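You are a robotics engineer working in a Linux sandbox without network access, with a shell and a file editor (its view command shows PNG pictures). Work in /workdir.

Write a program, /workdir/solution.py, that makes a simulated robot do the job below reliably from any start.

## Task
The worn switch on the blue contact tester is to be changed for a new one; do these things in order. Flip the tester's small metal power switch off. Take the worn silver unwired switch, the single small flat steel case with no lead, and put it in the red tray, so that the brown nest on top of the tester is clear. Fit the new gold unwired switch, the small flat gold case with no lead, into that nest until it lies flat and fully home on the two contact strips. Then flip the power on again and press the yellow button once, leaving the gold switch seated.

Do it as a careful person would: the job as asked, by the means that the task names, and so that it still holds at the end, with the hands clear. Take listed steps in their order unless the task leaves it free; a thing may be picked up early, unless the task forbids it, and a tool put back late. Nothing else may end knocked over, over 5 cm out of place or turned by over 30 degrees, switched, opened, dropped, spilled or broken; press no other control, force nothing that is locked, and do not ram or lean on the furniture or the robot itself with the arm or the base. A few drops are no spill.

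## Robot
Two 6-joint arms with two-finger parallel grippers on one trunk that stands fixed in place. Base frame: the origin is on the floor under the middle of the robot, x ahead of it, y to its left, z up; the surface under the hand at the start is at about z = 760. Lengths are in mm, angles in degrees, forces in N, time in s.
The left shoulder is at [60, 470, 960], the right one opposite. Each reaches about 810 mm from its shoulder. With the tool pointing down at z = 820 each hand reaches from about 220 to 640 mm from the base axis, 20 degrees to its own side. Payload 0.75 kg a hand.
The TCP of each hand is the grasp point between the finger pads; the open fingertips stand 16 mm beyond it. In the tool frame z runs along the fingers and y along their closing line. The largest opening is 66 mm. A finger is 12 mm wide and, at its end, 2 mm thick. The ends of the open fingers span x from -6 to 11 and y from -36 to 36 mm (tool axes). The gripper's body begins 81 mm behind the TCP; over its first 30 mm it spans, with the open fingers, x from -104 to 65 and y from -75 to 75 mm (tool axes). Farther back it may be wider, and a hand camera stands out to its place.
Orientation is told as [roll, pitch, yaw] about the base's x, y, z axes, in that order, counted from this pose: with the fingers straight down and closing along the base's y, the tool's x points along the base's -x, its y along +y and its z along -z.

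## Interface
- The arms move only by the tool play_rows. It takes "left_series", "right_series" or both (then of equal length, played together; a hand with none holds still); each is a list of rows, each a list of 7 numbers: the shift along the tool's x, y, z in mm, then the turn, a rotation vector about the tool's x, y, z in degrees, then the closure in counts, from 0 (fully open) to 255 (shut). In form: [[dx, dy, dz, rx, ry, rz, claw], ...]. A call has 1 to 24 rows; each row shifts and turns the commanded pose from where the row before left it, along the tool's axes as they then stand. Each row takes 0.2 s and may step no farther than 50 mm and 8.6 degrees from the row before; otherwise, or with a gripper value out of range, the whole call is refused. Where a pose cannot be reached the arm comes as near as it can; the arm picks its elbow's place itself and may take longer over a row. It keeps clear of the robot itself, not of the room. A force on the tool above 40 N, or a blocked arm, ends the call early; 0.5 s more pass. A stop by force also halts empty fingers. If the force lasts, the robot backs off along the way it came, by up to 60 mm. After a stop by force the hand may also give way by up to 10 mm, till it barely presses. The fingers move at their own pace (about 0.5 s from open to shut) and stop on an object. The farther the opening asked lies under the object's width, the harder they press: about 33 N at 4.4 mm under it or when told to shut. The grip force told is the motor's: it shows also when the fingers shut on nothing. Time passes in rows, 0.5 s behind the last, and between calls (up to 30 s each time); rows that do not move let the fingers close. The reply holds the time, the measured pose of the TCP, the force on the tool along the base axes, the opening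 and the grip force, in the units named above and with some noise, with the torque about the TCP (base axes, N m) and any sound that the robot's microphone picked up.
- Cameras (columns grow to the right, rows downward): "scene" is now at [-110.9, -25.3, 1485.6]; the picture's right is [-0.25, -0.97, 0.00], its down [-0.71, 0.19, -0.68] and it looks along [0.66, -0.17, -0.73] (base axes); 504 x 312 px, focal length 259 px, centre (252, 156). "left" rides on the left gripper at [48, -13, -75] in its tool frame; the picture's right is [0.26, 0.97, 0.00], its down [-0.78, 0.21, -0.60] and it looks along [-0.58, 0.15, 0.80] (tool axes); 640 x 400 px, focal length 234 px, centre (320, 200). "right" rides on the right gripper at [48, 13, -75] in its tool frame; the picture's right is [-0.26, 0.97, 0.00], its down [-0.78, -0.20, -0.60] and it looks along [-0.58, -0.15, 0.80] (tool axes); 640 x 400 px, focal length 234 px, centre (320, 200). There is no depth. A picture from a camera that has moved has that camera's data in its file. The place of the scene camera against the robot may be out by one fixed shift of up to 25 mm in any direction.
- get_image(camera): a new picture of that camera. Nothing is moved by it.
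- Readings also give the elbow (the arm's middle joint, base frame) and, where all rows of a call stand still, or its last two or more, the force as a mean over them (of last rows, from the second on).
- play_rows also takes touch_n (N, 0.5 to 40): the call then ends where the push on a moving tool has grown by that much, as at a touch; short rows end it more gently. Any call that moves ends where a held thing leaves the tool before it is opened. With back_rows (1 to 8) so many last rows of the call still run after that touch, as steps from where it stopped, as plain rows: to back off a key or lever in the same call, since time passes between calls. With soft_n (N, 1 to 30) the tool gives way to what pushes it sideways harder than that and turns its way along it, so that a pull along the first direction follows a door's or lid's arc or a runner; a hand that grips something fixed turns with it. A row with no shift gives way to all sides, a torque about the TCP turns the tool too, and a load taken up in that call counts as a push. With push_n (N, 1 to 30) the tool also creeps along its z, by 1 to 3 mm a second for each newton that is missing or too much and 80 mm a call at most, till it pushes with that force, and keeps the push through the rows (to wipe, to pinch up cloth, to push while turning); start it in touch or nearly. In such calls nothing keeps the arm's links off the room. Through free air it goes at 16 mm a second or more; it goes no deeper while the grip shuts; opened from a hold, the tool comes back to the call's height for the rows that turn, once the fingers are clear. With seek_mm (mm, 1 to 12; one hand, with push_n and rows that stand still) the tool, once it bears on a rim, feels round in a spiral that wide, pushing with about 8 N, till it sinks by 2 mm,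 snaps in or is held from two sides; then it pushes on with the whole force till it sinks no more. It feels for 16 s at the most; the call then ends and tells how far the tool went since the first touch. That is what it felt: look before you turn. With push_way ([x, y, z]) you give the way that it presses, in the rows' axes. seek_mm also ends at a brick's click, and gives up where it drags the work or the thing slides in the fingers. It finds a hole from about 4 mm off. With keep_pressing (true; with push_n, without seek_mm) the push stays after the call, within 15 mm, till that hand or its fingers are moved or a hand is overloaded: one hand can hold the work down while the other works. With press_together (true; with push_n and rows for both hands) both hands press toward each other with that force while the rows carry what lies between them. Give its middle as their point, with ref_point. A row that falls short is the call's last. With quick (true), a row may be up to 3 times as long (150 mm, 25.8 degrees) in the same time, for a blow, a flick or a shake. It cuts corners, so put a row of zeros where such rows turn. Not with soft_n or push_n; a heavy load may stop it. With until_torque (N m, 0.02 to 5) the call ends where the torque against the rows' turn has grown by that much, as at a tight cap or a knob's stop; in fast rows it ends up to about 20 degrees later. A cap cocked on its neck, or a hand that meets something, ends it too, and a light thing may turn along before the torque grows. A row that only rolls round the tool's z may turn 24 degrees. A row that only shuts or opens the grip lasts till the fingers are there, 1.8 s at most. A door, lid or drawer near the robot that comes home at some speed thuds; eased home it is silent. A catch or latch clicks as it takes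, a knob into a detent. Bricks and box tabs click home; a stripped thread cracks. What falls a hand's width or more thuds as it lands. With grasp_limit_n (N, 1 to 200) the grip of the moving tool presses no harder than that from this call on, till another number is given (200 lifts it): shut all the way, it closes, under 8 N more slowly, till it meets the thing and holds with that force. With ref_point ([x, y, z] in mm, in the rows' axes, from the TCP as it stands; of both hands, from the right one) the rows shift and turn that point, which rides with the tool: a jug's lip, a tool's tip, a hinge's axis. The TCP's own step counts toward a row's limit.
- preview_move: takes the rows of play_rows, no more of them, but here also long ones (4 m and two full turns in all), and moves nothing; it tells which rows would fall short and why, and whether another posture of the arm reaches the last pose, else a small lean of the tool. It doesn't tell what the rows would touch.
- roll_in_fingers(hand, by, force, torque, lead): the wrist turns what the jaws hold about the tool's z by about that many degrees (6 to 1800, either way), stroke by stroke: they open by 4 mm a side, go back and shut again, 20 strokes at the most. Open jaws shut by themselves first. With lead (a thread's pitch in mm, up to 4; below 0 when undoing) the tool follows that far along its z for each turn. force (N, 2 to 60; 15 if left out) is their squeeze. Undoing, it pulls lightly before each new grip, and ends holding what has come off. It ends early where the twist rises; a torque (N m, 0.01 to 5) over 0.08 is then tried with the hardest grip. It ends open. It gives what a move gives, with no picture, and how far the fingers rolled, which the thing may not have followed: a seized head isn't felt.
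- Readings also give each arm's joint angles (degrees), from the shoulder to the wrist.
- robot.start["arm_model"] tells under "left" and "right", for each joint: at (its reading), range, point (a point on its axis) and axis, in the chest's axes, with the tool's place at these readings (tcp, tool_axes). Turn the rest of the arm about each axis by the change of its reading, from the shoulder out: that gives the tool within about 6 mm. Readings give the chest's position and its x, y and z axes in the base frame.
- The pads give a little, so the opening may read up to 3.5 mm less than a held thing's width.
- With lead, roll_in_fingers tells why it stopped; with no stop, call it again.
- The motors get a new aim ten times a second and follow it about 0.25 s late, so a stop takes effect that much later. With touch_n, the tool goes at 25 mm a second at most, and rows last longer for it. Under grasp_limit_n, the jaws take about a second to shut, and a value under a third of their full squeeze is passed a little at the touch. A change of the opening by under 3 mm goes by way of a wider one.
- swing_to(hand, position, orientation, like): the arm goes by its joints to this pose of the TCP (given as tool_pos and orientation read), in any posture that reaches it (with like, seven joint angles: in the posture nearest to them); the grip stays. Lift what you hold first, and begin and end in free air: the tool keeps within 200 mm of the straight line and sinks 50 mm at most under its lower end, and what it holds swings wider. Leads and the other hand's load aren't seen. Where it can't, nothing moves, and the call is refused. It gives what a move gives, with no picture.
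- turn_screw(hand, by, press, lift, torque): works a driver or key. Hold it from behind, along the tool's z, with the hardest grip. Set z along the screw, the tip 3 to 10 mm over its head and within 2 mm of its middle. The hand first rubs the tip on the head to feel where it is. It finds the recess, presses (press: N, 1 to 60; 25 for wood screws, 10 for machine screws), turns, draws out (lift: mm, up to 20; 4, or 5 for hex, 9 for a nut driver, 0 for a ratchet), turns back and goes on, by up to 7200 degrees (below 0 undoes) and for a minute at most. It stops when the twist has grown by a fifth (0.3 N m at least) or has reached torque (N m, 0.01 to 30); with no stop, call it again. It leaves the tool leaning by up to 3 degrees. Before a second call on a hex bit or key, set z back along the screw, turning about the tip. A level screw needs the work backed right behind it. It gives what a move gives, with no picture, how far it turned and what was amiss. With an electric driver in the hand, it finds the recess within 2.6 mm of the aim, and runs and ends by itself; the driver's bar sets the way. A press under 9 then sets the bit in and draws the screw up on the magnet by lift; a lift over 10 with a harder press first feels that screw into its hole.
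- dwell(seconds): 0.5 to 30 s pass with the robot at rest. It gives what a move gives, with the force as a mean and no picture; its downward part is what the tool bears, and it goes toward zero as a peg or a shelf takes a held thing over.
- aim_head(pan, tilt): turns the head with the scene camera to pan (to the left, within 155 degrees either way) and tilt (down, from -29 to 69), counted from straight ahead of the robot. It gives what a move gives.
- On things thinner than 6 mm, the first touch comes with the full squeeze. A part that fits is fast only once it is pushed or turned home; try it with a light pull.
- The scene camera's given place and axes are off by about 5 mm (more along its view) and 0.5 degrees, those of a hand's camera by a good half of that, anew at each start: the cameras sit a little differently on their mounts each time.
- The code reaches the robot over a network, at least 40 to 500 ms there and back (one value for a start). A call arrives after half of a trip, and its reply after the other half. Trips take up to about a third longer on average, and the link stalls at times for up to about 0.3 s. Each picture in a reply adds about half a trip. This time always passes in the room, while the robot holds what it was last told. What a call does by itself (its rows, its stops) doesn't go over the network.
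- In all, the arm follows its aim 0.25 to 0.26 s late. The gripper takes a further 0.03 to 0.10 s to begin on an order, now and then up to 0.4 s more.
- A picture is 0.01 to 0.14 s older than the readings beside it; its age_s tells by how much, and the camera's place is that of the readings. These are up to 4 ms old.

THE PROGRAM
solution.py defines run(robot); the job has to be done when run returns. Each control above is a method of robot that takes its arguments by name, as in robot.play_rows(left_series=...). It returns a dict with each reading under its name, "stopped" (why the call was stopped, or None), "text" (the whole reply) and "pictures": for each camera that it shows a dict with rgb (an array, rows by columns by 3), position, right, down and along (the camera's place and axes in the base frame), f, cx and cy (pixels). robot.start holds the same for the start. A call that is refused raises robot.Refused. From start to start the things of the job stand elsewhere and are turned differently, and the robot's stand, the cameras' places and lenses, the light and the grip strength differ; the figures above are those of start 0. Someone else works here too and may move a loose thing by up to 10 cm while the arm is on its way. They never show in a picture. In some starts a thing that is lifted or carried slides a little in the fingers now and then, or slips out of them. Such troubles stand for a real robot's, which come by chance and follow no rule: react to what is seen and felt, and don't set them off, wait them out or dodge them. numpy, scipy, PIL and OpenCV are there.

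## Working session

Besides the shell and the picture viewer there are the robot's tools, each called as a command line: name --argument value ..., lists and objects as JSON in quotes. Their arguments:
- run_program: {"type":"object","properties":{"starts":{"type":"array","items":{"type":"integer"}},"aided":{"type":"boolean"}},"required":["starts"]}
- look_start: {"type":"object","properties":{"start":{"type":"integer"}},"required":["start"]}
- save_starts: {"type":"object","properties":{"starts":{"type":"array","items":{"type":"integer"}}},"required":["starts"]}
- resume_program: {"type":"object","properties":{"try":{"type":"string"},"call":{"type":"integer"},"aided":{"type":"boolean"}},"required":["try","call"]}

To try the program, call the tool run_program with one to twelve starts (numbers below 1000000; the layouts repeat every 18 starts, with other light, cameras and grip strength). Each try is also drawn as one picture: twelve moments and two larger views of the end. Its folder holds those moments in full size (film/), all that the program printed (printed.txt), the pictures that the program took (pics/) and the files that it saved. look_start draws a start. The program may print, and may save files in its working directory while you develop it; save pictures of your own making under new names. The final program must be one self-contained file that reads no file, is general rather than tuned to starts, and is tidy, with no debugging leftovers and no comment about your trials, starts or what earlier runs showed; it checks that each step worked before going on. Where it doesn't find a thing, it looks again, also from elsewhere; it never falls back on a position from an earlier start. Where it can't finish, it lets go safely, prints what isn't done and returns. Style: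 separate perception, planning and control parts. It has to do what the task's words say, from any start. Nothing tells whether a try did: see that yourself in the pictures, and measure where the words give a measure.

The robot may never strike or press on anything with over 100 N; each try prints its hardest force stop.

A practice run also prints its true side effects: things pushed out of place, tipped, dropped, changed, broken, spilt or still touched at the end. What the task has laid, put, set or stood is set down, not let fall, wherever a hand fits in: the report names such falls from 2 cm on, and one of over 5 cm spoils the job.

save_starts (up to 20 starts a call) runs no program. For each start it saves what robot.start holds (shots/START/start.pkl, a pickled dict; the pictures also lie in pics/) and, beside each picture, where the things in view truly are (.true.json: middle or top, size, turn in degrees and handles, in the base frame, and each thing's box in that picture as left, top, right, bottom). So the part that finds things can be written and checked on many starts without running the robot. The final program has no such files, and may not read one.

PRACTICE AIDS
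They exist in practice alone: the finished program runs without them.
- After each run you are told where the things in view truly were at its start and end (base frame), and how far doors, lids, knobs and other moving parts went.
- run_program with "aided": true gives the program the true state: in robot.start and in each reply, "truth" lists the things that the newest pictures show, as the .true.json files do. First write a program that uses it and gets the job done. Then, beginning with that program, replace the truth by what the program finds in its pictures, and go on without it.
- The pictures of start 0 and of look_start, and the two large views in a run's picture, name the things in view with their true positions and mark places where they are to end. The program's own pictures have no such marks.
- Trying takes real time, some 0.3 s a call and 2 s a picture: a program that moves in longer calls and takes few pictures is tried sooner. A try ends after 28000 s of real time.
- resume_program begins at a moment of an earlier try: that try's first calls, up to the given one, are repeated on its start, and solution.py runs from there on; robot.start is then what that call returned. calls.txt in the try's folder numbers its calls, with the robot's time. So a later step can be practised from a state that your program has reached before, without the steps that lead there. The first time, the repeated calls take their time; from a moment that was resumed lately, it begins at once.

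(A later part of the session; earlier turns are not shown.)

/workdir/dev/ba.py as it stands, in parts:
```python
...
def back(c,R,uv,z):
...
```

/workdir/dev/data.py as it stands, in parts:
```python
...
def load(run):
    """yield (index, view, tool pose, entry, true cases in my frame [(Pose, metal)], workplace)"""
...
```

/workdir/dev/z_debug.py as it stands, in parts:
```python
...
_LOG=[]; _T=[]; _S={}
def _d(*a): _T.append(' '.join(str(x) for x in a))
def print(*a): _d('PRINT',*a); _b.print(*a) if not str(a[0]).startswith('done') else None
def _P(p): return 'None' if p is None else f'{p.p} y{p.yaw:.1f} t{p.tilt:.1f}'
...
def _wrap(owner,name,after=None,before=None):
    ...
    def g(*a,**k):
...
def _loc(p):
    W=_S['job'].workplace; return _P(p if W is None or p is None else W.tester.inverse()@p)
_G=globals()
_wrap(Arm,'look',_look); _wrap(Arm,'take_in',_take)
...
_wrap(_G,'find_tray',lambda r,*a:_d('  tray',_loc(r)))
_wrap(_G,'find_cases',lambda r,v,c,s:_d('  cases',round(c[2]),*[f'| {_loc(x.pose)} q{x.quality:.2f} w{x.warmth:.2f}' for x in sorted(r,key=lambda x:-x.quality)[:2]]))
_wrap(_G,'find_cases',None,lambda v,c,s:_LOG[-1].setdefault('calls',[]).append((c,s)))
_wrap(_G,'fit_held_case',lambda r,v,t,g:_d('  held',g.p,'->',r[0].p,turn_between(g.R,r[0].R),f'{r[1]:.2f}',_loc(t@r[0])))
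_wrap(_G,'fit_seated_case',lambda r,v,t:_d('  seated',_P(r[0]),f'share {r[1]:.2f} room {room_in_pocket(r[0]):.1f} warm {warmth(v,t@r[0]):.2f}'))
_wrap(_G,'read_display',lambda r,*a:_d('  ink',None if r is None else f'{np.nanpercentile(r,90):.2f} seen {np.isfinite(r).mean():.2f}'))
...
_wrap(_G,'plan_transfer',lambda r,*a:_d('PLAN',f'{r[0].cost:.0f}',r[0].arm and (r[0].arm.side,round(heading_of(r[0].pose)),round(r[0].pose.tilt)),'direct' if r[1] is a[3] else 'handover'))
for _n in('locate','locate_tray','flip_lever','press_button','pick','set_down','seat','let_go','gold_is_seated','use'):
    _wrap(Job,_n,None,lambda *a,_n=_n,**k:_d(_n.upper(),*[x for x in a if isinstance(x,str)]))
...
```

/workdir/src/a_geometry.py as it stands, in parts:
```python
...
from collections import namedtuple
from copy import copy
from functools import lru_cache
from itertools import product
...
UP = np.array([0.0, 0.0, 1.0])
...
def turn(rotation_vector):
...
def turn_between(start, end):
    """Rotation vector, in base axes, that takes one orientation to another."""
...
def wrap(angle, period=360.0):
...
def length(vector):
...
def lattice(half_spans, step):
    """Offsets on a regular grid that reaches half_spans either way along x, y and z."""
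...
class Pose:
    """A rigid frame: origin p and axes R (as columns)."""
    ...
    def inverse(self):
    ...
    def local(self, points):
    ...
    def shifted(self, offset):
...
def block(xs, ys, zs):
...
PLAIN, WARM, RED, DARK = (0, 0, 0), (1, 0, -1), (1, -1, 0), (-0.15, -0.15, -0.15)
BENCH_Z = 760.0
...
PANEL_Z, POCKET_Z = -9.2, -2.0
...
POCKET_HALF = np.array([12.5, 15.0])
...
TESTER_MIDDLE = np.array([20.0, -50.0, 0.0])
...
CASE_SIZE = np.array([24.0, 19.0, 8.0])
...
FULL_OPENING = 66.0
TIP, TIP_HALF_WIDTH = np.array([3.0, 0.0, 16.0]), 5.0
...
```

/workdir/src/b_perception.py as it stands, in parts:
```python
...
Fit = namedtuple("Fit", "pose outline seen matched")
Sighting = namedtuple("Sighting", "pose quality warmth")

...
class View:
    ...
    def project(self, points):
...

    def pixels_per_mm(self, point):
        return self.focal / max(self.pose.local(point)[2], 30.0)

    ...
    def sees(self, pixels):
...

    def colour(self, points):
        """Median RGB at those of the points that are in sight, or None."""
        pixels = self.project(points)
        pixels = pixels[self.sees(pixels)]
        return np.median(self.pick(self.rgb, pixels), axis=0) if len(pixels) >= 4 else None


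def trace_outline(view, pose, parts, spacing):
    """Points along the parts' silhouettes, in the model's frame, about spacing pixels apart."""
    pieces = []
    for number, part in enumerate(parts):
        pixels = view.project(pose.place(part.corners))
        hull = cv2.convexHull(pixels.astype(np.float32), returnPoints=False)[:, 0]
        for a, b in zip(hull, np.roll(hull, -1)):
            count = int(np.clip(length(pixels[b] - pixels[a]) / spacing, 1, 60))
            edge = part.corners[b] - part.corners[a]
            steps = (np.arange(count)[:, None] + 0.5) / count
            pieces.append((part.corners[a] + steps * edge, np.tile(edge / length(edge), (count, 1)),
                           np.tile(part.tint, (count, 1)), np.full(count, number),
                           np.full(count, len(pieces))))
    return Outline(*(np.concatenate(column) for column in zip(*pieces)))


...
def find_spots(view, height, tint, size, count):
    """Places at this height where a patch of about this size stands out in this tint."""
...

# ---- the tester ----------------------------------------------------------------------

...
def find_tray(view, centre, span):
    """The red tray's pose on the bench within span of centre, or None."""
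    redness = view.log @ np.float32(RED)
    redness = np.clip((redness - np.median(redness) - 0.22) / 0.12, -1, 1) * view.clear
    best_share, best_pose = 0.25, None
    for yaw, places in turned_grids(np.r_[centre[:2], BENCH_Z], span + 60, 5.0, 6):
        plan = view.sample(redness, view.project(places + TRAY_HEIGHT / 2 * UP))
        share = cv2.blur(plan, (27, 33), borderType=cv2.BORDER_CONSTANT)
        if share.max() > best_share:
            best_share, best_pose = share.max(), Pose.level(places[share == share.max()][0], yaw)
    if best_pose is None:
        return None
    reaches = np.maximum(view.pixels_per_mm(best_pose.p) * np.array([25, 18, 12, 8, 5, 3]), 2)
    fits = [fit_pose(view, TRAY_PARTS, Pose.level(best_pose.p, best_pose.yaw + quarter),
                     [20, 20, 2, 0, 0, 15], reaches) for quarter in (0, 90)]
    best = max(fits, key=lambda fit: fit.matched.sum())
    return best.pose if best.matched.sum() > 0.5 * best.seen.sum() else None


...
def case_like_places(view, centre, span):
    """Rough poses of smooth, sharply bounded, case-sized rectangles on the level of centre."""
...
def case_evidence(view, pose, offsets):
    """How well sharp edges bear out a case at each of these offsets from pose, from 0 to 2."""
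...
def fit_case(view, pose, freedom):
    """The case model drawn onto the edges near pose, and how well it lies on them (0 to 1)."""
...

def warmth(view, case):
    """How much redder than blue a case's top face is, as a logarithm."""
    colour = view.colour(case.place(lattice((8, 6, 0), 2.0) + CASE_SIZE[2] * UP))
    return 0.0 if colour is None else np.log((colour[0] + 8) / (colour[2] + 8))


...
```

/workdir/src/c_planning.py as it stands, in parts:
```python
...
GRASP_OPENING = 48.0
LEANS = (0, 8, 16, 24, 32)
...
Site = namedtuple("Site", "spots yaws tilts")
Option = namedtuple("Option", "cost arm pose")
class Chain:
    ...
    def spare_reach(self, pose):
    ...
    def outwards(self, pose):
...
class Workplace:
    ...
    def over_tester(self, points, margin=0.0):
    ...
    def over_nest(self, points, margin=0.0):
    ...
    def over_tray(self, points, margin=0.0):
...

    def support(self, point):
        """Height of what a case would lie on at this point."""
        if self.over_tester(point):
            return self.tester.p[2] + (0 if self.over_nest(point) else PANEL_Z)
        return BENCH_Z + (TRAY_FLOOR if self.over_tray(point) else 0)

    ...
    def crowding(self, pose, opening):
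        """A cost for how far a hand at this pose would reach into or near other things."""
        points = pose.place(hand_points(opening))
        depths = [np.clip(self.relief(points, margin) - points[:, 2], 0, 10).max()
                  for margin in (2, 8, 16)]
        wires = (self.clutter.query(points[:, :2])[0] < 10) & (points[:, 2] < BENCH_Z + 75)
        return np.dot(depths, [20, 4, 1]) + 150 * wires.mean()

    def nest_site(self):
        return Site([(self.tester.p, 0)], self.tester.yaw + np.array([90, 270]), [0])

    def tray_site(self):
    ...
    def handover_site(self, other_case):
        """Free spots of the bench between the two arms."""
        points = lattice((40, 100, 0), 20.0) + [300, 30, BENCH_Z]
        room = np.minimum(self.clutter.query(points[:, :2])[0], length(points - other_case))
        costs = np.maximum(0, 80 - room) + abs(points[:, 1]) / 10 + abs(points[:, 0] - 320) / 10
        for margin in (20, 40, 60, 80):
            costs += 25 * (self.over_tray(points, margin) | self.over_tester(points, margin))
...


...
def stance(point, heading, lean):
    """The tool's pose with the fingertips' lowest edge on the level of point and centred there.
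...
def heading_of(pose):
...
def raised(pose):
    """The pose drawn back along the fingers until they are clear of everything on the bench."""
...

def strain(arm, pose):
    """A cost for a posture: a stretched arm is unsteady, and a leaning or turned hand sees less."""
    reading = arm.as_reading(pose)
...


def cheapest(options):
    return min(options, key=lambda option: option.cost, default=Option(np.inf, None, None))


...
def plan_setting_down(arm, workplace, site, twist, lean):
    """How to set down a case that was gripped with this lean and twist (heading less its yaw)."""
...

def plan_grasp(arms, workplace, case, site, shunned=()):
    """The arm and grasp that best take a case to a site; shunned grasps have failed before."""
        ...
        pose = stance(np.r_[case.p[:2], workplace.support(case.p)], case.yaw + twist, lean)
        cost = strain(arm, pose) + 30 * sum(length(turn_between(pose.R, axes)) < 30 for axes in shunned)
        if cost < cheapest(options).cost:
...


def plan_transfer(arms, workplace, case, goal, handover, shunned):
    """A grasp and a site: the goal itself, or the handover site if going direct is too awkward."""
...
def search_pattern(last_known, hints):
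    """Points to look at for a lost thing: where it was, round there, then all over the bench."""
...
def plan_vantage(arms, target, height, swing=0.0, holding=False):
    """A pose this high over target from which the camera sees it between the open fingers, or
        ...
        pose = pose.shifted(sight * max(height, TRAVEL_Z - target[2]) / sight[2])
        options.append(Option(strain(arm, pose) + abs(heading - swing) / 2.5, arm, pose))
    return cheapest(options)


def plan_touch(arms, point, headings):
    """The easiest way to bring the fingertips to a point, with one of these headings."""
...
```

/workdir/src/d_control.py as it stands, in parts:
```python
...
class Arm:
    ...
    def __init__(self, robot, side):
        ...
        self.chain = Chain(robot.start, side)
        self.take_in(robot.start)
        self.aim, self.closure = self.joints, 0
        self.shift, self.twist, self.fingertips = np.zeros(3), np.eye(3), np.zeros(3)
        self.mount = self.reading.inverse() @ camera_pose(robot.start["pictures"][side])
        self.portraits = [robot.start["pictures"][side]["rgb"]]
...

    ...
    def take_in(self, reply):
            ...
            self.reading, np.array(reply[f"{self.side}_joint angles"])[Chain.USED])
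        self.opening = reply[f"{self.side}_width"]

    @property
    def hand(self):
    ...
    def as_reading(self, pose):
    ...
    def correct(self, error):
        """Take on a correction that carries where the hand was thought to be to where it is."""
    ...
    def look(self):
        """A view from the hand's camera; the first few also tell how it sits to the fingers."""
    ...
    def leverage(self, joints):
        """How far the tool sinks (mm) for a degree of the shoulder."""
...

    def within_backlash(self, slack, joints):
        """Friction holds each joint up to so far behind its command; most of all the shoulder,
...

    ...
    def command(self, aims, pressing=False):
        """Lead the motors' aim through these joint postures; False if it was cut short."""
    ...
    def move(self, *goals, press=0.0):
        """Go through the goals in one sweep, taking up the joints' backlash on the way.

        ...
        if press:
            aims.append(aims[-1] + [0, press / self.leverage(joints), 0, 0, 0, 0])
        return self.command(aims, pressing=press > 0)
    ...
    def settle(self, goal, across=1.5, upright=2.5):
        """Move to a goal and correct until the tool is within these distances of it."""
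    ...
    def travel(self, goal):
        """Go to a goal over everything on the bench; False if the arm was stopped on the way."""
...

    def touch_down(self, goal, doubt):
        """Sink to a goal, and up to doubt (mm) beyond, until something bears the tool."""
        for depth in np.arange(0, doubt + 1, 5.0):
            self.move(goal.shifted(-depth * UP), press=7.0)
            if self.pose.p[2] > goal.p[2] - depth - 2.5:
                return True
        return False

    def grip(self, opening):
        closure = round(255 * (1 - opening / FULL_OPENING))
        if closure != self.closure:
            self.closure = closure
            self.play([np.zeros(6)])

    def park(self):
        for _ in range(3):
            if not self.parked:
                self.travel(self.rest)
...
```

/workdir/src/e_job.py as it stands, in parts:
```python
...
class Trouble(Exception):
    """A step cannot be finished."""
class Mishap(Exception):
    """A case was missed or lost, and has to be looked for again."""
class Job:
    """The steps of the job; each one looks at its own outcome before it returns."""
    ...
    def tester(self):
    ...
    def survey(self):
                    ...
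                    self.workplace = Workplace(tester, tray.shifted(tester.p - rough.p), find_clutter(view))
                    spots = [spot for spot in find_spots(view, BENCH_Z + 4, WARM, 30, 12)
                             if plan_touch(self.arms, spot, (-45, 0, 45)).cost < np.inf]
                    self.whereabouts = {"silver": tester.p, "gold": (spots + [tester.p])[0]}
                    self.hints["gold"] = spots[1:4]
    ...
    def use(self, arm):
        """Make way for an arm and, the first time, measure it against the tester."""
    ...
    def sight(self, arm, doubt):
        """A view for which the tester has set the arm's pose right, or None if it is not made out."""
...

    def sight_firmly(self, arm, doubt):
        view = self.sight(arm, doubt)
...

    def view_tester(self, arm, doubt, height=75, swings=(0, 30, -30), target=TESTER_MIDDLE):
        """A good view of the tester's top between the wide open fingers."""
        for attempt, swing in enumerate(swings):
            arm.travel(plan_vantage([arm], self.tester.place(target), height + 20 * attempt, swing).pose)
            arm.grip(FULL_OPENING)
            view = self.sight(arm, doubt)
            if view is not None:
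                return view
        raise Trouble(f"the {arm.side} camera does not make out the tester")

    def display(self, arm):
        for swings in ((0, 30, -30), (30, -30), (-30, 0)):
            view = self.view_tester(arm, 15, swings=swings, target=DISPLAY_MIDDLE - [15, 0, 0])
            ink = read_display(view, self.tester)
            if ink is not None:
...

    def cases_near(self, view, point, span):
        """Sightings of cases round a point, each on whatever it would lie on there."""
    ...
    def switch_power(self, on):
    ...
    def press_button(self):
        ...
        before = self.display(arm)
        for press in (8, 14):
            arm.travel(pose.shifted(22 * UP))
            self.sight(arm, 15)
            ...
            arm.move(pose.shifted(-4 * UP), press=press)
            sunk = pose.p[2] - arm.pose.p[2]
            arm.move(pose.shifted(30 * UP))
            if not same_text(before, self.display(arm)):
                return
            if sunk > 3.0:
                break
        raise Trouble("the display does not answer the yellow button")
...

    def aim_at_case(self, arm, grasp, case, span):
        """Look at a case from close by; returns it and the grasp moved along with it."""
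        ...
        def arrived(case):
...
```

```bash
cd /workdir; python3 - <<'E'
def sub(path, old, new):
    s=open(path).read(); assert s.count(old)==1,(path,old,s.count(old)); open(path,'w').write(s.replace(old,new))
def between(path,a,b,new):
    s=open(path).read(); i=s.index(a); j=s.index(b,i) if b else len(s); open(path,'w').write(s[:i]+new+s[j:])
B='src/b_perception.py'; P='src/c_planning.py'; C='src/d_control.py'; J='src/e_job.py'
sub(B,'"pose quality warmth"','"pose quality metal alone"')
sub(B,'''    def pixels_per_mm(self, point):''','''    def sight_line(self, point):
        """The step along the line of sight through a point that rises by 1 mm."""
        return (self.pose.p - point) / (self.pose.p - point)[2]

    def pixels_per_mm(self, point):''')
between(B,'''    def colour(self, points):''','def trace_outline','''    def values(self, image, points):
        """The image's values at those of the points that are in sight."""
        pixels = self.project(points)
        return self.pick(image, pixels[self.sees(pixels)])


''')
between(B,'def warmth(view, case)',None,'''def metal_of(view, case):
    """What a case's top face shows: "gold", "silver", "glare" if it is washed out, or None."""
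    face = view.values(view.rgb, case.place(lattice((8, 6, 0), 2.0) + CASE_SIZE[2] * UP))
    if len(face) < 20:
        return None
    red, green, blue = np.median(face, axis=0) + 8
    warmth = np.log(red / blue)
    if np.log(red / green) > 0.24 or not -0.25 < warmth < 0.82:
        return None
    return "gold" if warmth > 0.27 else "glare" if red > 250 else "silver"


def lies_alone(view, case):
    """Whether a case has plain ground around it, unlike anything in a bunch of wires."""
    around = lattice((30, 30, 0), 2.0)
    detail = view.values(view.detail, case.place(around[length(around) > 19] + 4 * UP))
    return len(detail) > 0 and np.median(length(detail)) < 0.045


def match_case(view, guesses, offsets, costs=0.0):
    """The score and pose of the guess and offset that edges bear out best, less their costs."""
    scores = np.array([case_evidence(view, guess, offsets) for guess in guesses]) - costs
    guess, offset = np.unravel_index(scores.argmax(), scores.shape)
    return scores.max(), guesses[guess].shifted(offsets[offset])


def sight_case(view, guess, doubt):
    """A sighting of the case near guess, whose height is known to within doubt (mm)."""
    offsets = np.vstack([lattice((5, 5, 0), 1.0) + rise * view.sight_line(guess.p)
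                         for rise in lattice((0, 0, doubt), 5.0)[:, 2]])
    guesses = [Pose.level(guess.p, guess.yaw + turned) for turned in (-4, 4)]
    score, start = match_case(view, guesses, offsets, 0.005 * abs(offsets[:, 2]))
    pose, share = fit_case(view, start, [3, 3, 0.5 + doubt / 5, 2, 2, 8])
    score = max(score, case_evidence(view, pose, lattice((0.5, 0.5, 0), 0.5)).max())
    return Sighting(pose, score + share, metal_of(view, pose), lies_alone(view, pose))


def find_cases(view, centre, span, doubt):
    """Sightings of the cases that lie within span of centre, and within doubt of its level."""
    sightings = []
    for rough in case_like_places(view, centre, span):
        either_way = [sight_case(view, Pose.level(rough.p, rough.yaw + quarter), doubt)
                      for quarter in (0, 90)]
        sightings.append(max(either_way, key=lambda sighting: sighting.quality))
    return [sighting for sighting in sightings if sighting.quality > 1.45 and sighting.metal]


def fit_held_case(view, tool, load):
    """The held case's pose in the tool's frame, allowing for a slide since it was last known."""
    close_up = copy(view)
    close_up.pose = tool.inverse() @ view.pose
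    offsets, tilts = lattice((7, 0.5, 4), 0.5)[::2], np.arange(-24, 25, 6)
    middle = CASE_SIZE[2] / 2 * UP
    guesses = [Pose(load.place(middle), turn([0, tilt, 0]) @ load.R) @ Pose(-middle) for tilt in tilts]
    costs = abs(offsets) @ [0.01, 0, 0.03] + 0.008 * abs(tilts)[:, None]
    score, start = match_case(close_up, guesses, offsets, costs)
    return fit_case(close_up, start, [1, 0.5, 0.3, 0.5, 1, 1])[0] if score > 0.55 else load


def fit_nested_case(view, tester):
    """A sighting of the case that lies in or on the edge of the pocket, in the tester's frame.

    It is sought between the pocket's floor and its rim, so that it is not mistaken in either.
    """
    guesses = [tester @ Pose.level(-0.8 * UP, yaw) for yaw in range(78, 103, 4)]
    score, start = match_case(view, guesses, lattice((7, 7, 0), 0.5))
    pose, share = fit_case(view, start, [1, 1, 0, 0, 0, 3])
    return Sighting(tester.inverse() @ pose, score + share, metal_of(view, pose), True)


def room_in_pocket(case):
    """The least gap between a case, given in the tester's frame, and the pocket's walls."""
    corners = case.place(block((-0.5, 0.5), (-0.5, 0.5), [0]) * CASE_SIZE)
    return (POCKET_HALF - abs(corners[:, :2])).min()
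''')
sub(B,"[20, 20, 2, 0, 0, 15]","[20, 20, 4, 0, 0, 15]")

sub(P,'''    def support(self, point):
        """Height of what a case would lie on at this point."""
''','''    def over_pocket(self, point):
        """Whether a case that has its middle here lies about in the pocket."""
        return abs(self.tester.local(point)[:2]).max() < 4.5

    def in_clutter(self, points, margin):
        return self.clutter.query(points[..., :2])[0] < margin

    def support(self, point):
        """Height of what a case would lie on at this point, leaving the pocket aside."""
''')
sub(P,"wires = (self.clutter.query(points[:, :2])[0] < 10) & (points[:, 2] < BENCH_Z + 75)","wires = self.in_clutter(points, 10) & (points[:, 2] < BENCH_Z + 75)")
sub(P,"Site([(self.tester.p, 0)]","Site([(self.tester.place(POCKET_Z * UP), 0)]")
sub(P,"points = lattice((40, 100, 0), 20.0) + [300, 30, BENCH_Z]","points = lattice((45, 105, 0), 15.0) + [345, 15, BENCH_Z]")
sub(P,"abs(points[:, 0] - 320) / 10","abs(points[:, 0] - 335) / 5")
between(P,'def strain(arm, pose)','def cheapest(','''def trunk_gap(pose):
    """How much nearer to the robot's trunk a hand at this pose could come."""
    return pose.place([0, 0, -120])[0] - np.interp(abs(heading_of(pose)), (0, 40), (212, 234))


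def strain(arm, pose):
    """A cost for a posture: a stretched arm is unsteady, and a leaning or turned hand sees less."""
    reading = arm.as_reading(pose)
    spare, gap = arm.chain.spare_reach(reading), trunk_gap(reading)
    roll = abs(wrap(heading_of(pose) - arm.chain.outwards(reading)))
    if spare < 12 or gap < 0 or roll > 150:
        return np.inf
    return (max(0, 65 - spare, spare - 270) ** 2 / 40 + max(0, 20 - gap) + pose.tilt ** 2 / 50
            + heading_of(pose) ** 2 / 800 + roll / 15)


''')
sub(P,"30 * sum(length(turn_between","12 * sum(length(turn_between")
sub(P,'''        options.append(Option(strain(arm, pose) + abs(heading - swing) / 2.5, arm, pose))''','''        pose = pose.shifted([max(0, 15 - trunk_gap(arm.as_reading(pose))), 0, 0])
        options.append(Option(strain(arm, pose) + abs(heading - swing) / 2.5, arm, pose))''')

between(C,'    def touch_down(','    def grip(','''    def touch_down(self, goal, doubt):
        """Sink to a goal, and up to doubt (mm) beyond, until something bears the tool."""
        borne = False
        for depth in np.arange(0, doubt + 1, 5.0):
            lower = goal.shifted(-depth * UP)
            if not self.move(lower, press=6.0):
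                break
            height = self.pose.p[2]
            if height > lower.p[2] - 2.5:
                self.command([self.aim + self.sinking(6.0)], pressing=True)
                borne = self.pose.p[2] > height - 1.5
            if borne:
                break
        self.command([self.joints])
        return borne

''')
sub(C,"aims.append(aims[-1] + [0, press / self.leverage(joints), 0, 0, 0, 0])","aims.append(aims[-1] + self.sinking(press))")
sub(C,'''    def within_backlash(''','''    def sinking(self, depth):
        """The turn of the shoulder alone that lowers the tool by depth."""
        return np.array([0, depth / self.leverage(self.joints), 0, 0, 0, 0])

    def within_backlash(''')
sub(C,'''        self.opening = reply[f"{self.side}_width"]
''','''        self.opening = reply[f"{self.side}_width"]
        self.clicks += "click" in str(reply.get("heard"))
''')
sub(C,'''        self.take_in(robot.start)
''','''        self.clicks = 0
        self.take_in(robot.start)
''')
sub(C,'''        self.aim, self.closure = self.joints, 0
''','''        self.aim, self.closure = self.joints, 0
        self.load, self.origin = None, None
''')

sub(J,'''                    spots = [spot for spot in find_spots(view, BENCH_Z + 4, WARM, 30, 12)
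                             if plan_touch(self.arms, spot, (-45, 0, 45)).cost < np.inf]
''','''                    spots = [spot for spot in find_spots(view, BENCH_Z + 4, WARM, 30, 20)
                             if not self.workplace.in_clutter(spot, 25)
                             and plan_touch(self.arms, spot, (-45, 0, 45)).cost < np.inf]
''')
between(J,'    def sight_firmly(','    def view_tester(','')
between(J,'    def view_tester(','    def display(','''    def view_tester(self, arm, doubt, height=75, swings=(0, 30, -30), target=TESTER_MIDDLE):
        """A good view of the tester's top between the wide open fingers."""
        for attempt, swing in enumerate(swings):
            vantage = plan_vantage([arm], self.tester.place(target), height + 20 * attempt, swing)
            if vantage.cost == np.inf:
                continue
            arm.travel(vantage.pose)
            arm.grip(FULL_OPENING)
            view = self.sight(arm, doubt)
            if view is not None:
                return view
        raise Trouble(f"the {arm.side} camera does not make out the tester")

''')
between(J,'    def cases_near(','    # ---- the tester','''    def cases_near(self, view, point, span, doubt):
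        """Sightings of cases round a point, each on whatever it would lie on there; doubt is
        that of the bench's height."""
        place, sightings = self.workplace, []
        if not place.over_tester(point, -span):
            sightings += [sighting for sighting in find_cases(view, np.r_[point[:2], BENCH_Z], span, doubt)
                          if sighting.alone and not place.over_tester(sighting.pose.p)]
        if place.over_tester(point, span):
            for level in self.tester.p[2] + np.array([0, PANEL_Z]):
                sightings += [sighting for sighting in find_cases(view, np.r_[point[:2], level], span, 0)
                              if abs(place.support(sighting.pose.p) - level) < 4]
        return sightings

    def rest_on_support(self, arm, view, case):
        """A sighted case's level pose.  Away from the tester, it tells the arm its true height."""
        place = self.workplace
        if place.over_pocket(case.p):
            depth = self.tester.local(case.p)[2] - POCKET_Z
            return Pose.level(case.p - depth * view.sight_line(case.p), case.yaw)
        level = place.support(case.p)
        if not place.over_tester(case.p):
            arm.correct(Pose((level - case.p[2]) * UP))
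        return Pose.level(np.r_[case.p[:2], level], case.yaw)

    def look_down(self, point, swing):
        """Take the handiest arm's camera over a point; returns the arm and its view, or None."""
        vantage = plan_vantage([arm for arm in self.arms if not arm.parked], point, 70, swing)
        if vantage.cost > 45:
            vantage = plan_vantage(self.arms, point, 70, swing)
        if vantage.cost == np.inf:
            return None
        arm = vantage.arm
        self.use(arm)
        arm.travel(vantage.pose)
        arm.grip(FULL_OPENING)
        view = self.sight(arm, 15) if self.workplace.over_tester(point, 30) else None
        return arm, view or arm.look()

    def locate(self, metal):
        """Look for the silver or the gold case; returns its pose and the arm that saw it."""
        place, last_known = self.workplace, self.whereabouts[metal]
        likely = np.array([last_known, *self.hints[metal]])

        def fits(sighting):
            distance = length((likely - sighting.pose.p)[:, :2]).min()
            if sighting.metal == "glare":
                return distance < 45
            # Other steel cases lie about the bench, so silver is trusted only nearby.
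            return sighting.metal == metal and (metal == "gold" or distance < 170)

        for number, point in enumerate(search_pattern(last_known, self.hints[metal])):
            if number > 0 and place.in_clutter(point, 60):
                continue
            looked = self.look_down(np.r_[point[:2], place.support(point)], (0, 30, -15)[number % 3])
            if looked is None:
                continue
            arm, view = looked
            if place.over_tray(point, 40):
                self.sight_tray(view, point)
            sightings = list(filter(fits, self.cases_near(view, point, 130, 15)))
            if sightings:
                best = max(sightings, key=lambda sighting:
                           sighting.quality - length(sighting.pose.p - last_known) / 400)
                case = self.rest_on_support(arm, view, best.pose)
                self.whereabouts[metal], self.hints[metal] = case.p, []
                return case, arm
        raise Trouble(f"the {metal} switch was not found")

    def sight_tray(self, view, point):
        """Note where the tray stands, if this view shows it near a point."""
        tray = find_tray(view, point, 140)
        if tray is not None:
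            self.workplace.tray = Pose.level(np.r_[tray.p[:2], BENCH_Z], tray.yaw)
        return tray is not None

    def locate_tray(self, arm):
        """Look for the tray beneath the case in the hand, first from where the hand is."""
        if self.sight_tray(arm.look(), self.workplace.tray.p):
            return True
        for number, point in enumerate(search_pattern(self.workplace.tray.p, [])[:7]):
            vantage = plan_vantage([arm], point, 150, (0, 30, -30)[number % 3], holding=True)
            if vantage.cost < np.inf:
                self.carry(arm, vantage.pose)
                if self.sight_tray(arm.look(), point):
                    return True
        return False

    def gold_is_seated(self, arm, least_room=0.4):
        """Whether the gold case lies inside all four walls of the pocket, and so on its floor."""
        for swings in ((0, 30, -30), (-30, 30)):
            view = self.view_tester(arm, 10, height=45, swings=swings, target=np.zeros(3))
            case = fit_nested_case(view, self.tester)
            if (case.quality > 1.4 and case.metal in ("gold", "glare")
                    and room_in_pocket(case.pose) > least_room):
                return True
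        return False

''')
sub(J,'''        for press in (8, 14):
''','''        clicks = arm.clicks
        for press in (8, 12, 16):
''')
sub(J,'''            sunk = pose.p[2] - arm.pose.p[2]
''','')
sub(J,"            if sunk > 3.0:\n","            if arm.clicks > clicks:\n")
between(J,'    def aim_at_case(',None,'''    def aim_at_case(self, arm, grasp, case, span, doubt):
        """Look at a case from close by; returns it and the grasp moved along with it."""
        view = self.sight(arm, 12) if self.workplace.over_tester(case.p) else arm.look()
        if view is None:
            raise Mishap("the tester was not made out")
        sightings = self.cases_near(view, case.p, span, doubt)
        if not sightings:
            raise Mishap("the case was not seen there")
        seen = self.rest_on_support(arm, view, max(sightings, key=lambda sighting: sighting.quality).pose)
        turned = wrap(seen.yaw - case.yaw, 180)
        if abs(turned) > 25:
            raise Mishap("the case was seen turned")
        foot = np.r_[seen.p[:2], self.workplace.support(seen.p)]
        return Pose.level(seen.p, case.yaw + turned), stance(foot, heading_of(grasp) + turned, grasp.tilt)

    def pick(self, arm, grasp, case):
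        """Take hold of a case by its upper part, so that the fingertips stay out of the pocket."""
        if not arm.travel(grasp.shifted(30 * UP)):
            raise Mishap("the hand was stopped on its way to the case")
        arm.grip(GRASP_OPENING)
        case, grasp = self.aim_at_case(arm, grasp, case, 40, 15)
        arm.settle(grasp.shifted(13 * UP), across=2.5, upright=4.0)
        case, grasp = self.aim_at_case(arm, grasp, case, 15, 5)
        if not self.workplace.over_nest(case.p):
            arm.settle(grasp.shifted(11 * UP), across=2.5, upright=4.0)
            if not arm.touch_down(grasp, 10):
                raise Mishap("the fingertips did not come down beside the case")
            if abs(arm.pose.p[2] - grasp.p[2]) > 6:
                raise Mishap("the fingertips met something beside the case")
            arm.correct(Pose((grasp.p - arm.pose.p) * UP))
        height = max(1.8, case.p[2] + 3.0 - self.workplace.support(case.p))
        arm.settle(grasp.shifted(height * UP), across=2.0, upright=1.1)

        arm.grip(0)
        arm.origin = arm.pose
        arm.load = arm.pose.inverse() @ Pose.level(case.p, case.yaw + heading_of(arm.pose) - heading_of(grasp))
        arm.load.p[1] = 0.0
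        if not -3.5 < arm.opening - abs(arm.load.R[1]) @ CASE_SIZE < 2.0:
            raise Mishap("the fingers did not close squarely on the case")

    def carry(self, arm, goal):
        for _ in range(3):
            whole = arm.travel(goal)
            if not arm.holding:
                raise Mishap("the case slipped from the fingers")
            if whole:
                break

    def lower(self, arm, pose):
        """Bring the held case down until something bears it, near a pose of the tool."""
        self.carry(arm, pose.shifted(18 * UP))
        arm.settle(pose.shifted(14 * UP), across=4.0, upright=5.0)
        arm.touch_down(pose.shifted(4 * UP), 30)

    def let_go(self, arm):
        """Open the fingers a little, without wedging them anywhere, and draw them back."""
        wanted = min(max(arm.opening + 10, 30), FULL_OPENING)
        arm.grip(wanted)
        if arm.opening < wanted - 2:
            arm.grip(arm.opening - 0.3)
        clear = arm.pose.shifted(14 * UP)
        arm.move(clear, raised(clear))

    def lay_in_tray(self, arm):
        """Set the held case on the tray's floor; False if the tray is not found within reach."""
        place = self.workplace
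        for _ in range(5):
            pose = plan_delivery(arm, place, place.tray_site())
            if pose is None:
                break
            expected = place.tray
            self.carry(arm, raised(pose))
            if not self.locate_tray(arm):
                break
            moved = place.tray.p - expected.p
            if length(moved) < 12 and abs(wrap(place.tray.yaw - expected.yaw, 180)) < 12:
                self.lower(arm, pose.shifted(moved))
                return True
        return False

    def aim_at_pocket(self, arm, axes, doubt, borne=False):
        """The tool's pose that centres the held case in the pocket, and the room that it has now."""
        view = self.sight(arm, doubt)
        if not arm.holding:
            raise Mishap("the case slipped from the fingers")
        if view is None:
            raise Mishap("the tester was not made out")
        case = arm.pose @ fit_held_case(view, arm.pose, arm.load)
        if borne:
            case = case.shifted((POCKET_Z / 2 - self.tester.local(case.p)[2]) * view.sight_line(case.p))
        arm.load = arm.pose.inverse() @ case
        goal = Pose(self.tester.place(POCKET_Z * UP) - axes @ arm.load.p, axes)
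        return goal, room_in_pocket(self.tester.inverse() @ case)

    def seat(self, arm):
        """Press the held case into the pocket, steering by where it and the nest are seen."""
        pose = plan_delivery(arm, self.workplace, self.workplace.nest_site())
        if pose is None:
            return False
        self.carry(arm, pose.shifted(28 * UP))
        goal, _ = self.aim_at_pocket(arm, pose.R, 15)
        arm.settle(goal.shifted(10 * UP))
        goal, _ = self.aim_at_pocket(arm, pose.R, 5)
        for _ in range(4):
            arm.settle(goal.shifted(7 * UP), across=0.9)
            borne = arm.touch_down(goal, 10)
            goal, room = self.aim_at_pocket(arm, pose.R, 4, borne)
            if borne and room > 1.2:
                break
        return True

    def lay_aside(self, arm, site):
        """Set the held case down at a site on the bench, or else where it was taken from."""
        pose = plan_delivery(arm, self.workplace, site)
        self.lower(arm, arm.origin if pose is None else pose)

    def bring(self, metal, goal_site, deliver, arrived):
        """Take a case to its goal, from hand to hand by way of the bench if need be, and go on
        until it is seen to have arrived."""
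        place, shunned = self.workplace, []
        for _ in range(12):
            case, arm = self.locate(metal)
            if arrived(case, arm):
                return
            handover = place.handover_site(self.whereabouts["gold" if metal == "silver" else "silver"])
            (cost, arm, grasp), site = plan_transfer(self.arms, place, case, goal_site(), handover, shunned)
            if cost == np.inf:
                raise Trouble(f"the {metal} switch lies out of reach")
            self.use(arm)
            try:
                self.pick(arm, grasp, case)
                if site is handover or not deliver(arm):
                    self.lay_aside(arm, handover)
            except Mishap as mishap:
                print(f"{metal} switch: {mishap}; looking again")
                shunned.append(grasp.R)
                self.unburden(arm)
            self.whereabouts[metal] = arm.pose.place(TIP)
            self.let_go(arm)
        raise Trouble(f"the {metal} switch could not be put in its place")

    def unburden(self, arm):
        """If the hand holds a case aloft, put it back where it came from."""
        if arm.holding and length(arm.pose.p - arm.origin.p) > 5:
            with suppress(Mishap):
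                self.lower(arm, arm.origin)

    def discard_silver(self):
        self.bring("silver", self.workplace.tray_site, self.lay_in_tray,
                   lambda case, arm: self.workplace.over_tray(case.p, -8))

    def fit_gold(self):
        self.bring("gold", self.workplace.nest_site, self.seat,
                   lambda case, arm: self.workplace.over_nest(case.p) and self.gold_is_seated(arm))

    def withdraw(self):
        for arm in self.arms:
            if arm.holding:
                self.unburden(arm)
                self.let_go(arm)
            arm.park()
            arm.grip(FULL_OPENING)


def run(robot):
    job = Job(robot)
    steps = [("find the tester", job.survey),
             ("switch the power off", lambda: job.switch_power(False)),
             ("put the silver switch in the red tray", job.discard_silver),
             ("seat the gold switch in the nest", job.fit_gold),
             ("switch the power on", lambda: job.switch_power(True)),
             ("press the yellow button", job.press_button)]
    try:
        while steps:
            steps[0][1]()
            print("done:", steps.pop(0)[0])
    except (Trouble, robot.Refused) as trouble:
        print(f"stopped because {trouble}; not done:", ", ".join(name for name, _ in steps))
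    job.withdraw()
''')
sub(P,'def plan_grasp(','''def plan_delivery(arm, workplace, site):
    """The tool's pose that sets the case in this arm's hand down at a site, or None."""
    hand = arm.load.inverse()
    pose = plan_setting_down(arm, workplace, site, heading_of(hand), min(hand.tilt, LEANS[-1])).pose
    return pose and pose.shifted(pose.R @ (TIP - arm.load.p) - UP * TIP_HALF_WIDTH * abs(pose.R[2, 0]))


def plan_grasp(''')
sub('src/a_geometry.py','from copy import copy\n','from contextlib import suppress\nfrom copy import copy\n')
D='dev/z_debug.py'
s=open(D).read(); L=s.split('\n')
for k,l in enumerate(L):
    if l.startswith("_wrap(_G,'find_cases',lambda"): L[k]="_wrap(_G,'find_cases',lambda r,v,c,s,d:r and _d('  cases',round(c[2]),*[f'| {_loc(x.pose)} q{x.quality:.2f} {x.metal} {\"\" if x.alone else \"crowded\"}' for x in sorted(r,key=lambda x:-x.quality)[:2]]))"
    if l.startswith("_wrap(_G,'find_cases',None"): L[k]="_wrap(_G,'find_cases',None,lambda v,c,s,d:_LOG[-1].setdefault('calls',[]).append((c,s,d)))"
    if l.startswith("_wrap(_G,'fit_held_case'"): L[k]="_wrap(_G,'fit_held_case',lambda r,v,t,g:_d('  held',g.p,'->',r.p,turn_between(g.R,r.R),'KEPT' if r is g else '',_loc(t@r),_true()))"
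    if l.startswith("_wrap(_G,'fit_seated_case'"): L[k]="_wrap(_G,'fit_nested_case',lambda r,v,t:_d('  seated',_P(r.pose),f'q {r.quality:.2f} room {room_in_pocket(r.pose):.1f} {r.metal}',_true()))"
    if l.startswith("for _n in("): L[k]="for _n in('locate','lay_in_tray','lay_aside','flip_lever','press_button','pick','seat','let_go','gold_is_seated','unburden'):"
s='\n'.join(L).replace("_G=globals()","""def _true():
    T=_S.get('truth') or []; n=[t for t in T if t['name']=='tester nest']; c=[t for t in T if t['name']=='unwired switch']
    if not(n and c): return ''
    d=min(([*(np.array(t['centre'])-n[0]['top']-[0,0,6]),t['tilt']] for t in c),key=lambda d:np.abs(d[:2]).sum()); return f'TRUE{np.array(d)}'
_G=globals()""")
open(D,'w').write(s)
E
dev/build.sh dev/z_debug.py
```

```text
1606 solution.py
```

run_program --starts '[1,5,6,9]' --aided true

```text
start 1: the program ran to its end; ended at 321 s after 247 calls; force stops 0; side effects: none; picture: runs/017_start1/film.png
truly, at the start (base frame, mm): unwired switch middle [500.0, 15.0, 836.0], turned -90.0 degrees; red parts tray top [320.0, -220.0, 763.0], turned -90.0 degrees; unwired switch middle [340.0, 0.0, 764.0], turned -90.0 degrees; tester nest top [500.0, 32.0, 830.0], turned -90.0 degrees; test button middle [497.0, -40.0, 827.0], slid to -0.0 (shut 0.0, open 4.0); parts tray middle [320.0, -220.0, 780.0], turned -90.0 degrees; wired switch middle [314.0, 349.0, 843.0], turned -47.0 degrees; heat dial middle [514.0, -331.0, 845.0], turned to 0.0 degrees (shut 0.0, open 180.0); switch bunch middle [473.0, 330.0, 789.0], turned -90.0 degrees; switch bunch middle [536.0, 282.0, 805.0], turned -90.0 degrees; white sleeve bunch middle [475.0, 358.0, 822.0], turned -87.0 degrees;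 wired switch middle [327.0, 400.0, 805.0], turned -159.0 degrees; wired switch middle [346.0, 444.0, 858.0], turned -72.0 degrees; switch bunch middle [463.0, 409.0, 821.0], turned -90.0 degrees; white sleeve bunch middle [540.0, 329.0, 828.0], turned -91.0 degrees
truly, at the end (base frame, mm): tester power switch middle [501.0, -93.0, 839.0], turned to 18.0 degrees (shut -18.0, open 18.0); unwired switch middle [322.0, -224.0, 768.0], turned 157.0 degrees; red parts tray top [320.0, -220.0, 763.0], turned -90.0 degrees; unwired switch middle [500.0, 30.0, 834.0], turned -90.0 degrees; tester nest top [500.0, 32.0, 830.0], turned -90.0 degrees; test button middle [497.0, -40.0, 827.0], slid to -0.0 (shut 0.0, open 4.0); wired switch middle [314.0, 349.0, 843.0], turned -47.0 degrees; wired switch middle [346.0, 444.0, 858.0], turned -72.0 degrees; wired switch middle [328.0, 496.0, 870.0], turned -100.0 degrees; wired switch middle [331.0, 488.0, 862.0], turned -76.0 degrees; wired switch middle [401.0, 466.0, 858.0], turned -91.0 degrees; wired switch middle [386.0, 498.0, 857.0], turned -75.0 degrees; wired switch middle [310.0, 463.0, 789.0], turned -81.0 degrees; switch bunch middle [463.0, 409.0, 821.0], turned -90.0 degrees; steel case middle [267.0, 381.0, 764.0], turned -110.0 degrees; white sleeve bunch middle [475.0, 358.0, 822.0], turned -87.0 degrees
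truly, parts that move: test button slides from 0 (shut) to 4 (open) mm: -0 at the start, -0 to 4 on the way, -0 at the end; heat dial turns from 0 (shut) to 180 (open) degrees: 0 at the start, 0 to 0 on the way, 0 at the end; tester power switch turns from -18 (shut) to 18 (open) degrees: 18 at the start, -18 to 18 on the way, 18 at the end; cooling fan switch turns from -18 (shut) to 18 (open) degrees: -18 at the start, -18 to -18 on the way, -18 at the end
silver switch: the case was not seen there; looking again

start 5: the program ran to its end; ended at 129 s after 108 calls; force stops 0; side effects: none; picture: runs/017_start5/film.png
truly, at the start (base frame, mm): tester power switch middle [501.0, 57.0, 839.0], turned to 18.0 degrees (shut -18.0, open 18.0); unwired switch middle [500.0, 165.0, 836.0], turned -90.0 degrees; red parts tray top [320.0, -70.0, 763.0], turned -90.0 degrees; unwired switch middle [340.0, 150.0, 764.0], turned -90.0 degrees; tester nest top [500.0, 182.0, 830.0], turned -90.0 degrees; test button middle [497.0, 110.0, 827.0], slid to -0.0 (shut 0.0, open 4.0); parts tray middle [320.0, -70.0, 780.0], turned -90.0 degrees; heat dial middle [514.0, -181.0, 845.0], turned to 0.0 degrees (shut 0.0, open 180.0); cooling fan switch middle [510.0, -236.0, 852.0], turned to -18.0 degrees (shut -18.0, open 18.0); wired switch middle [314.0, 499.0, 843.0], turned -47.0 degrees; switch bunch middle [536.0, 432.0, 805.0], turned -90.0 degrees; switch bunch middle [473.0, 480.0, 789.0], turned -90.0 degrees; white sleeve bunch middle [475.0, 508.0, 822.0], turned -87.0 degrees; white sleeve bunch middle [540.0, 479.0, 828.0], turned -91.0 degrees; switch bunch middle [464.0, 559.0, 821.0], turned -90.0 degrees; wired switch middle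 [327.0, 550.0, 805.0], turned -159.0 degrees
truly, at the end (base frame, mm): tester power switch middle [501.0, 57.0, 839.0], turned to 18.0 degrees (shut -18.0, open 18.0); unwired switch middle [327.0, -68.0, 768.0], turned -123.0 degrees; red parts tray top [320.0, -70.0, 763.0], turned -90.0 degrees; unwired switch middle [498.0, 182.0, 834.0], turned -91.0 degrees; tester nest top [500.0, 182.0, 830.0], turned -90.0 degrees; test button middle [497.0, 110.0, 827.0], slid to -0.0 (shut 0.0, open 4.0); wired switch middle [346.0, 594.0, 858.0], turned -72.0 degrees; white sleeve bunch middle [475.0, 508.0, 822.0], turned -87.0 degrees; cooling fan switch middle [510.0, -236.0, 852.0], turned to -18.0 degrees (shut -18.0, open 18.0); switch bunch middle [473.0, 480.0, 789.0], turned -90.0 degrees; switch bunch middle [464.0, 559.0, 821.0], turned -90.0 degrees; wired switch middle [328.0, 646.0, 870.0], turned -100.0 degrees; wired switch middle [401.0, 616.0, 858.0], turned -91.0 degrees; switch bunch middle [536.0, 432.0, 805.0], turned -90.0 degrees; heat dial middle [514.0, -181.0, 845.0], turned to 0.0 degrees (shut 0.0, open 180.0); white sleeve bunch middle [540.0, 479.0, 828.0], turned -91.0 degrees
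truly, parts that move: tester power switch turns from -18 (shut) to 18 (open) degrees: 18 at the start, -18 to 18 on the way, 18 at the end; test button slides from 0 (shut) to 4 (open) mm: -0 at the start, -0 to 4 on the way, -0 at the end; heat dial turns from 0 (shut) to 180 (open) degrees: 0 at the start, 0 to 0 on the way, 0 at the end; cooling fan switch turns from -18 (shut) to 18 (open) degrees: -18 at the start, -18 to -18 on the way, -18 at the end

start 6: the program ran to its end; ended at 242 s after 163 calls; force stops 0; side effects: none; picture: runs/017_start6/film.png
truly, at the start (base frame, mm): tester power switch middle [501.0, -93.0, 839.0], turned to 18.0 degrees (shut -18.0, open 18.0); unwired switch middle [511.0, 37.0, 836.0], turned -70.0 degrees; red parts tray top [361.0, -174.0, 763.0], turned -114.0 degrees; unwired switch middle [263.0, -16.0, 764.0], turned 167.0 degrees; tester nest top [500.0, 32.0, 830.0], turned -90.0 degrees; test button middle [497.0, -40.0, 827.0], slid to -0.0 (shut 0.0, open 4.0); parts tray middle [361.0, -174.0, 780.0], turned -114.0 degrees; heat dial middle [514.0, -331.0, 845.0], turned to 0.0 degrees (shut 0.0, open 180.0); wired switch middle [314.0, 349.0, 843.0], turned -47.0 degrees; white sleeve bunch middle [475.0, 358.0, 822.0], turned -87.0 degrees; switch bunch middle [473.0, 330.0, 789.0], turned -90.0 degrees; switch bunch middle [536.0, 282.0, 805.0], turned -90.0 degrees; wired switch middle [327.0, 400.0, 805.0], turned -159.0 degrees; wired switch middle [346.0, 444.0, 858.0], turned -72.0 degrees; switch bunch middle [463.0, 409.0, 821.0], turned -90.0 degrees; white sleeve bunch middle [540.0, 329.0, 828.0], turned -91.0 degrees
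truly, at the end (base frame, mm): unwired switch middle [369.0, -175.0, 768.0], turned -89.0 degrees; red parts tray top [362.0, -174.0, 763.0], turned -113.0 degrees; unwired switch middle [499.0, 33.0, 834.0], turned 90.0 degrees; tester nest top [500.0, 32.0, 830.0], turned -90.0 degrees; test button middle [497.0, -40.0, 827.0], slid to -0.0 (shut 0.0, open 4.0); wired switch middle [314.0, 349.0, 843.0], turned -47.0 degrees; wired switch middle [346.0, 444.0, 858.0], turned -72.0 degrees; wired switch middle [328.0, 496.0, 870.0], turned -100.0 degrees; wired switch middle [331.0, 488.0, 862.0], turned -76.0 degrees; wired switch middle [401.0, 466.0, 858.0], turned -91.0 degrees; wired switch middle [327.0, 400.0, 805.0], turned -159.0 degrees; wired switch middle [386.0, 498.0, 857.0], turned -75.0 degrees; wired switch middle [310.0, 463.0, 789.0], turned -81.0 degrees; steel case middle [267.0, 381.0, 764.0], turned -110.0 degrees; switch bunch middle [463.0, 409.0, 821.0], turned -90.0 degrees; white sleeve bunch middle [475.0, 358.0, 822.0], turned -87.0 degrees
truly, parts that move: tester power switch turns from -18 (shut) to 18 (open) degrees: 18 at the start, -18 to 18 on the way, 18 at the end; test button slides from 0 (shut) to 4 (open) mm: -0 at the start, -0 to 4 on the way, -0 at the end; heat dial turns from 0 (shut) to 180 (open) degrees: 0 at the start, 0 to 0 on the way, 0 at the end; cooling fan switch turns from -18 (shut) to 18 (open) degrees: -18 at the start, -18 to -18 on the way, -18 at the end
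gold switch: the case was not seen there; looking again
gold switch: the case was not seen there; looking again
gold switch: the case was not seen there; looking again

start 9: the program ran to its end; ended at 295 s after 203 calls; force stops 0; side effects: none; picture: runs/017_start9/film.png
truly, at the start (base frame, mm): unwired switch middle [493.0, 144.0, 836.0], turned -168.0 degrees; red parts tray top [314.0, -175.0, 763.0], turned 17.0 degrees; unwired switch middle [350.0, 210.0, 764.0], turned -74.0 degrees; tester nest top [500.0, 132.0, 830.0], turned -90.0 degrees; test button middle [497.0, 60.0, 827.0], slid to -0.0 (shut 0.0, open 4.0); wired switch middle [314.0, 449.0, 843.0], turned -47.0 degrees; white sleeve bunch middle [475.0, 458.0, 822.0], turned -87.0 degrees; switch bunch middle [473.0, 430.0, 789.0], turned -90.0 degrees; switch bunch middle [536.0, 382.0, 805.0], turned -90.0 degrees; parts tray middle [625.0, -470.0, 780.0], turned -90.0 degrees
truly, at the end (base frame, mm): tester power switch middle [501.0, 7.0, 839.0], turned to 18.0 degrees (shut -18.0, open 18.0); unwired switch middle [317.0, -174.0, 768.0], turned -60.0 degrees; red parts tray top [315.0, -174.0, 763.0], turned 17.0 degrees; unwired switch middle [500.0, 133.0, 834.0], turned -89.0 degrees; tester nest top [500.0, 132.0, 830.0], turned -90.0 degrees; test button middle [497.0, 60.0, 827.0], slid to -0.0 (shut 0.0, open 4.0); wired switch middle [314.0, 449.0, 842.0], turned -47.0 degrees; wired switch middle [346.0, 543.0, 858.0], turned -72.0 degrees; wired switch middle [328.0, 596.0, 870.0], turned -100.0 degrees; white sleeve bunch middle [473.0, 458.0, 822.0], turned -88.0 degrees; cooling fan switch middle [510.0, -286.0, 852.0], turned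 to -18.0 degrees (shut -18.0, open 18.0); wired switch middle [401.0, 565.0, 858.0], turned -91.0 degrees; switch bunch middle [464.0, 509.0, 821.0], turned -90.0 degrees; switch bunch middle [473.0, 430.0, 789.0], turned -90.0 degrees; parts tray middle [315.0, -174.0, 780.0], turned 17.0 degrees; wired switch middle [386.0, 598.0, 857.0], turned -75.0 degrees
truly, parts that move: test button slides from 0 (shut) to 4 (open) mm: -0 at the start, -0 to 4 on the way, -0 at the end; heat dial turns from 0 (shut) to 180 (open) degrees: 0 at the start, 0 to 0 on the way, 0 at the end; tester power switch turns from -18 (shut) to 18 (open) degrees: 18 at the start, -18 to 18 on the way, 18 at the end; cooling fan switch turns from -18 (shut) to 18 (open) degrees: -18 at the start, -18 to -18 on the way, -18 at the end
```

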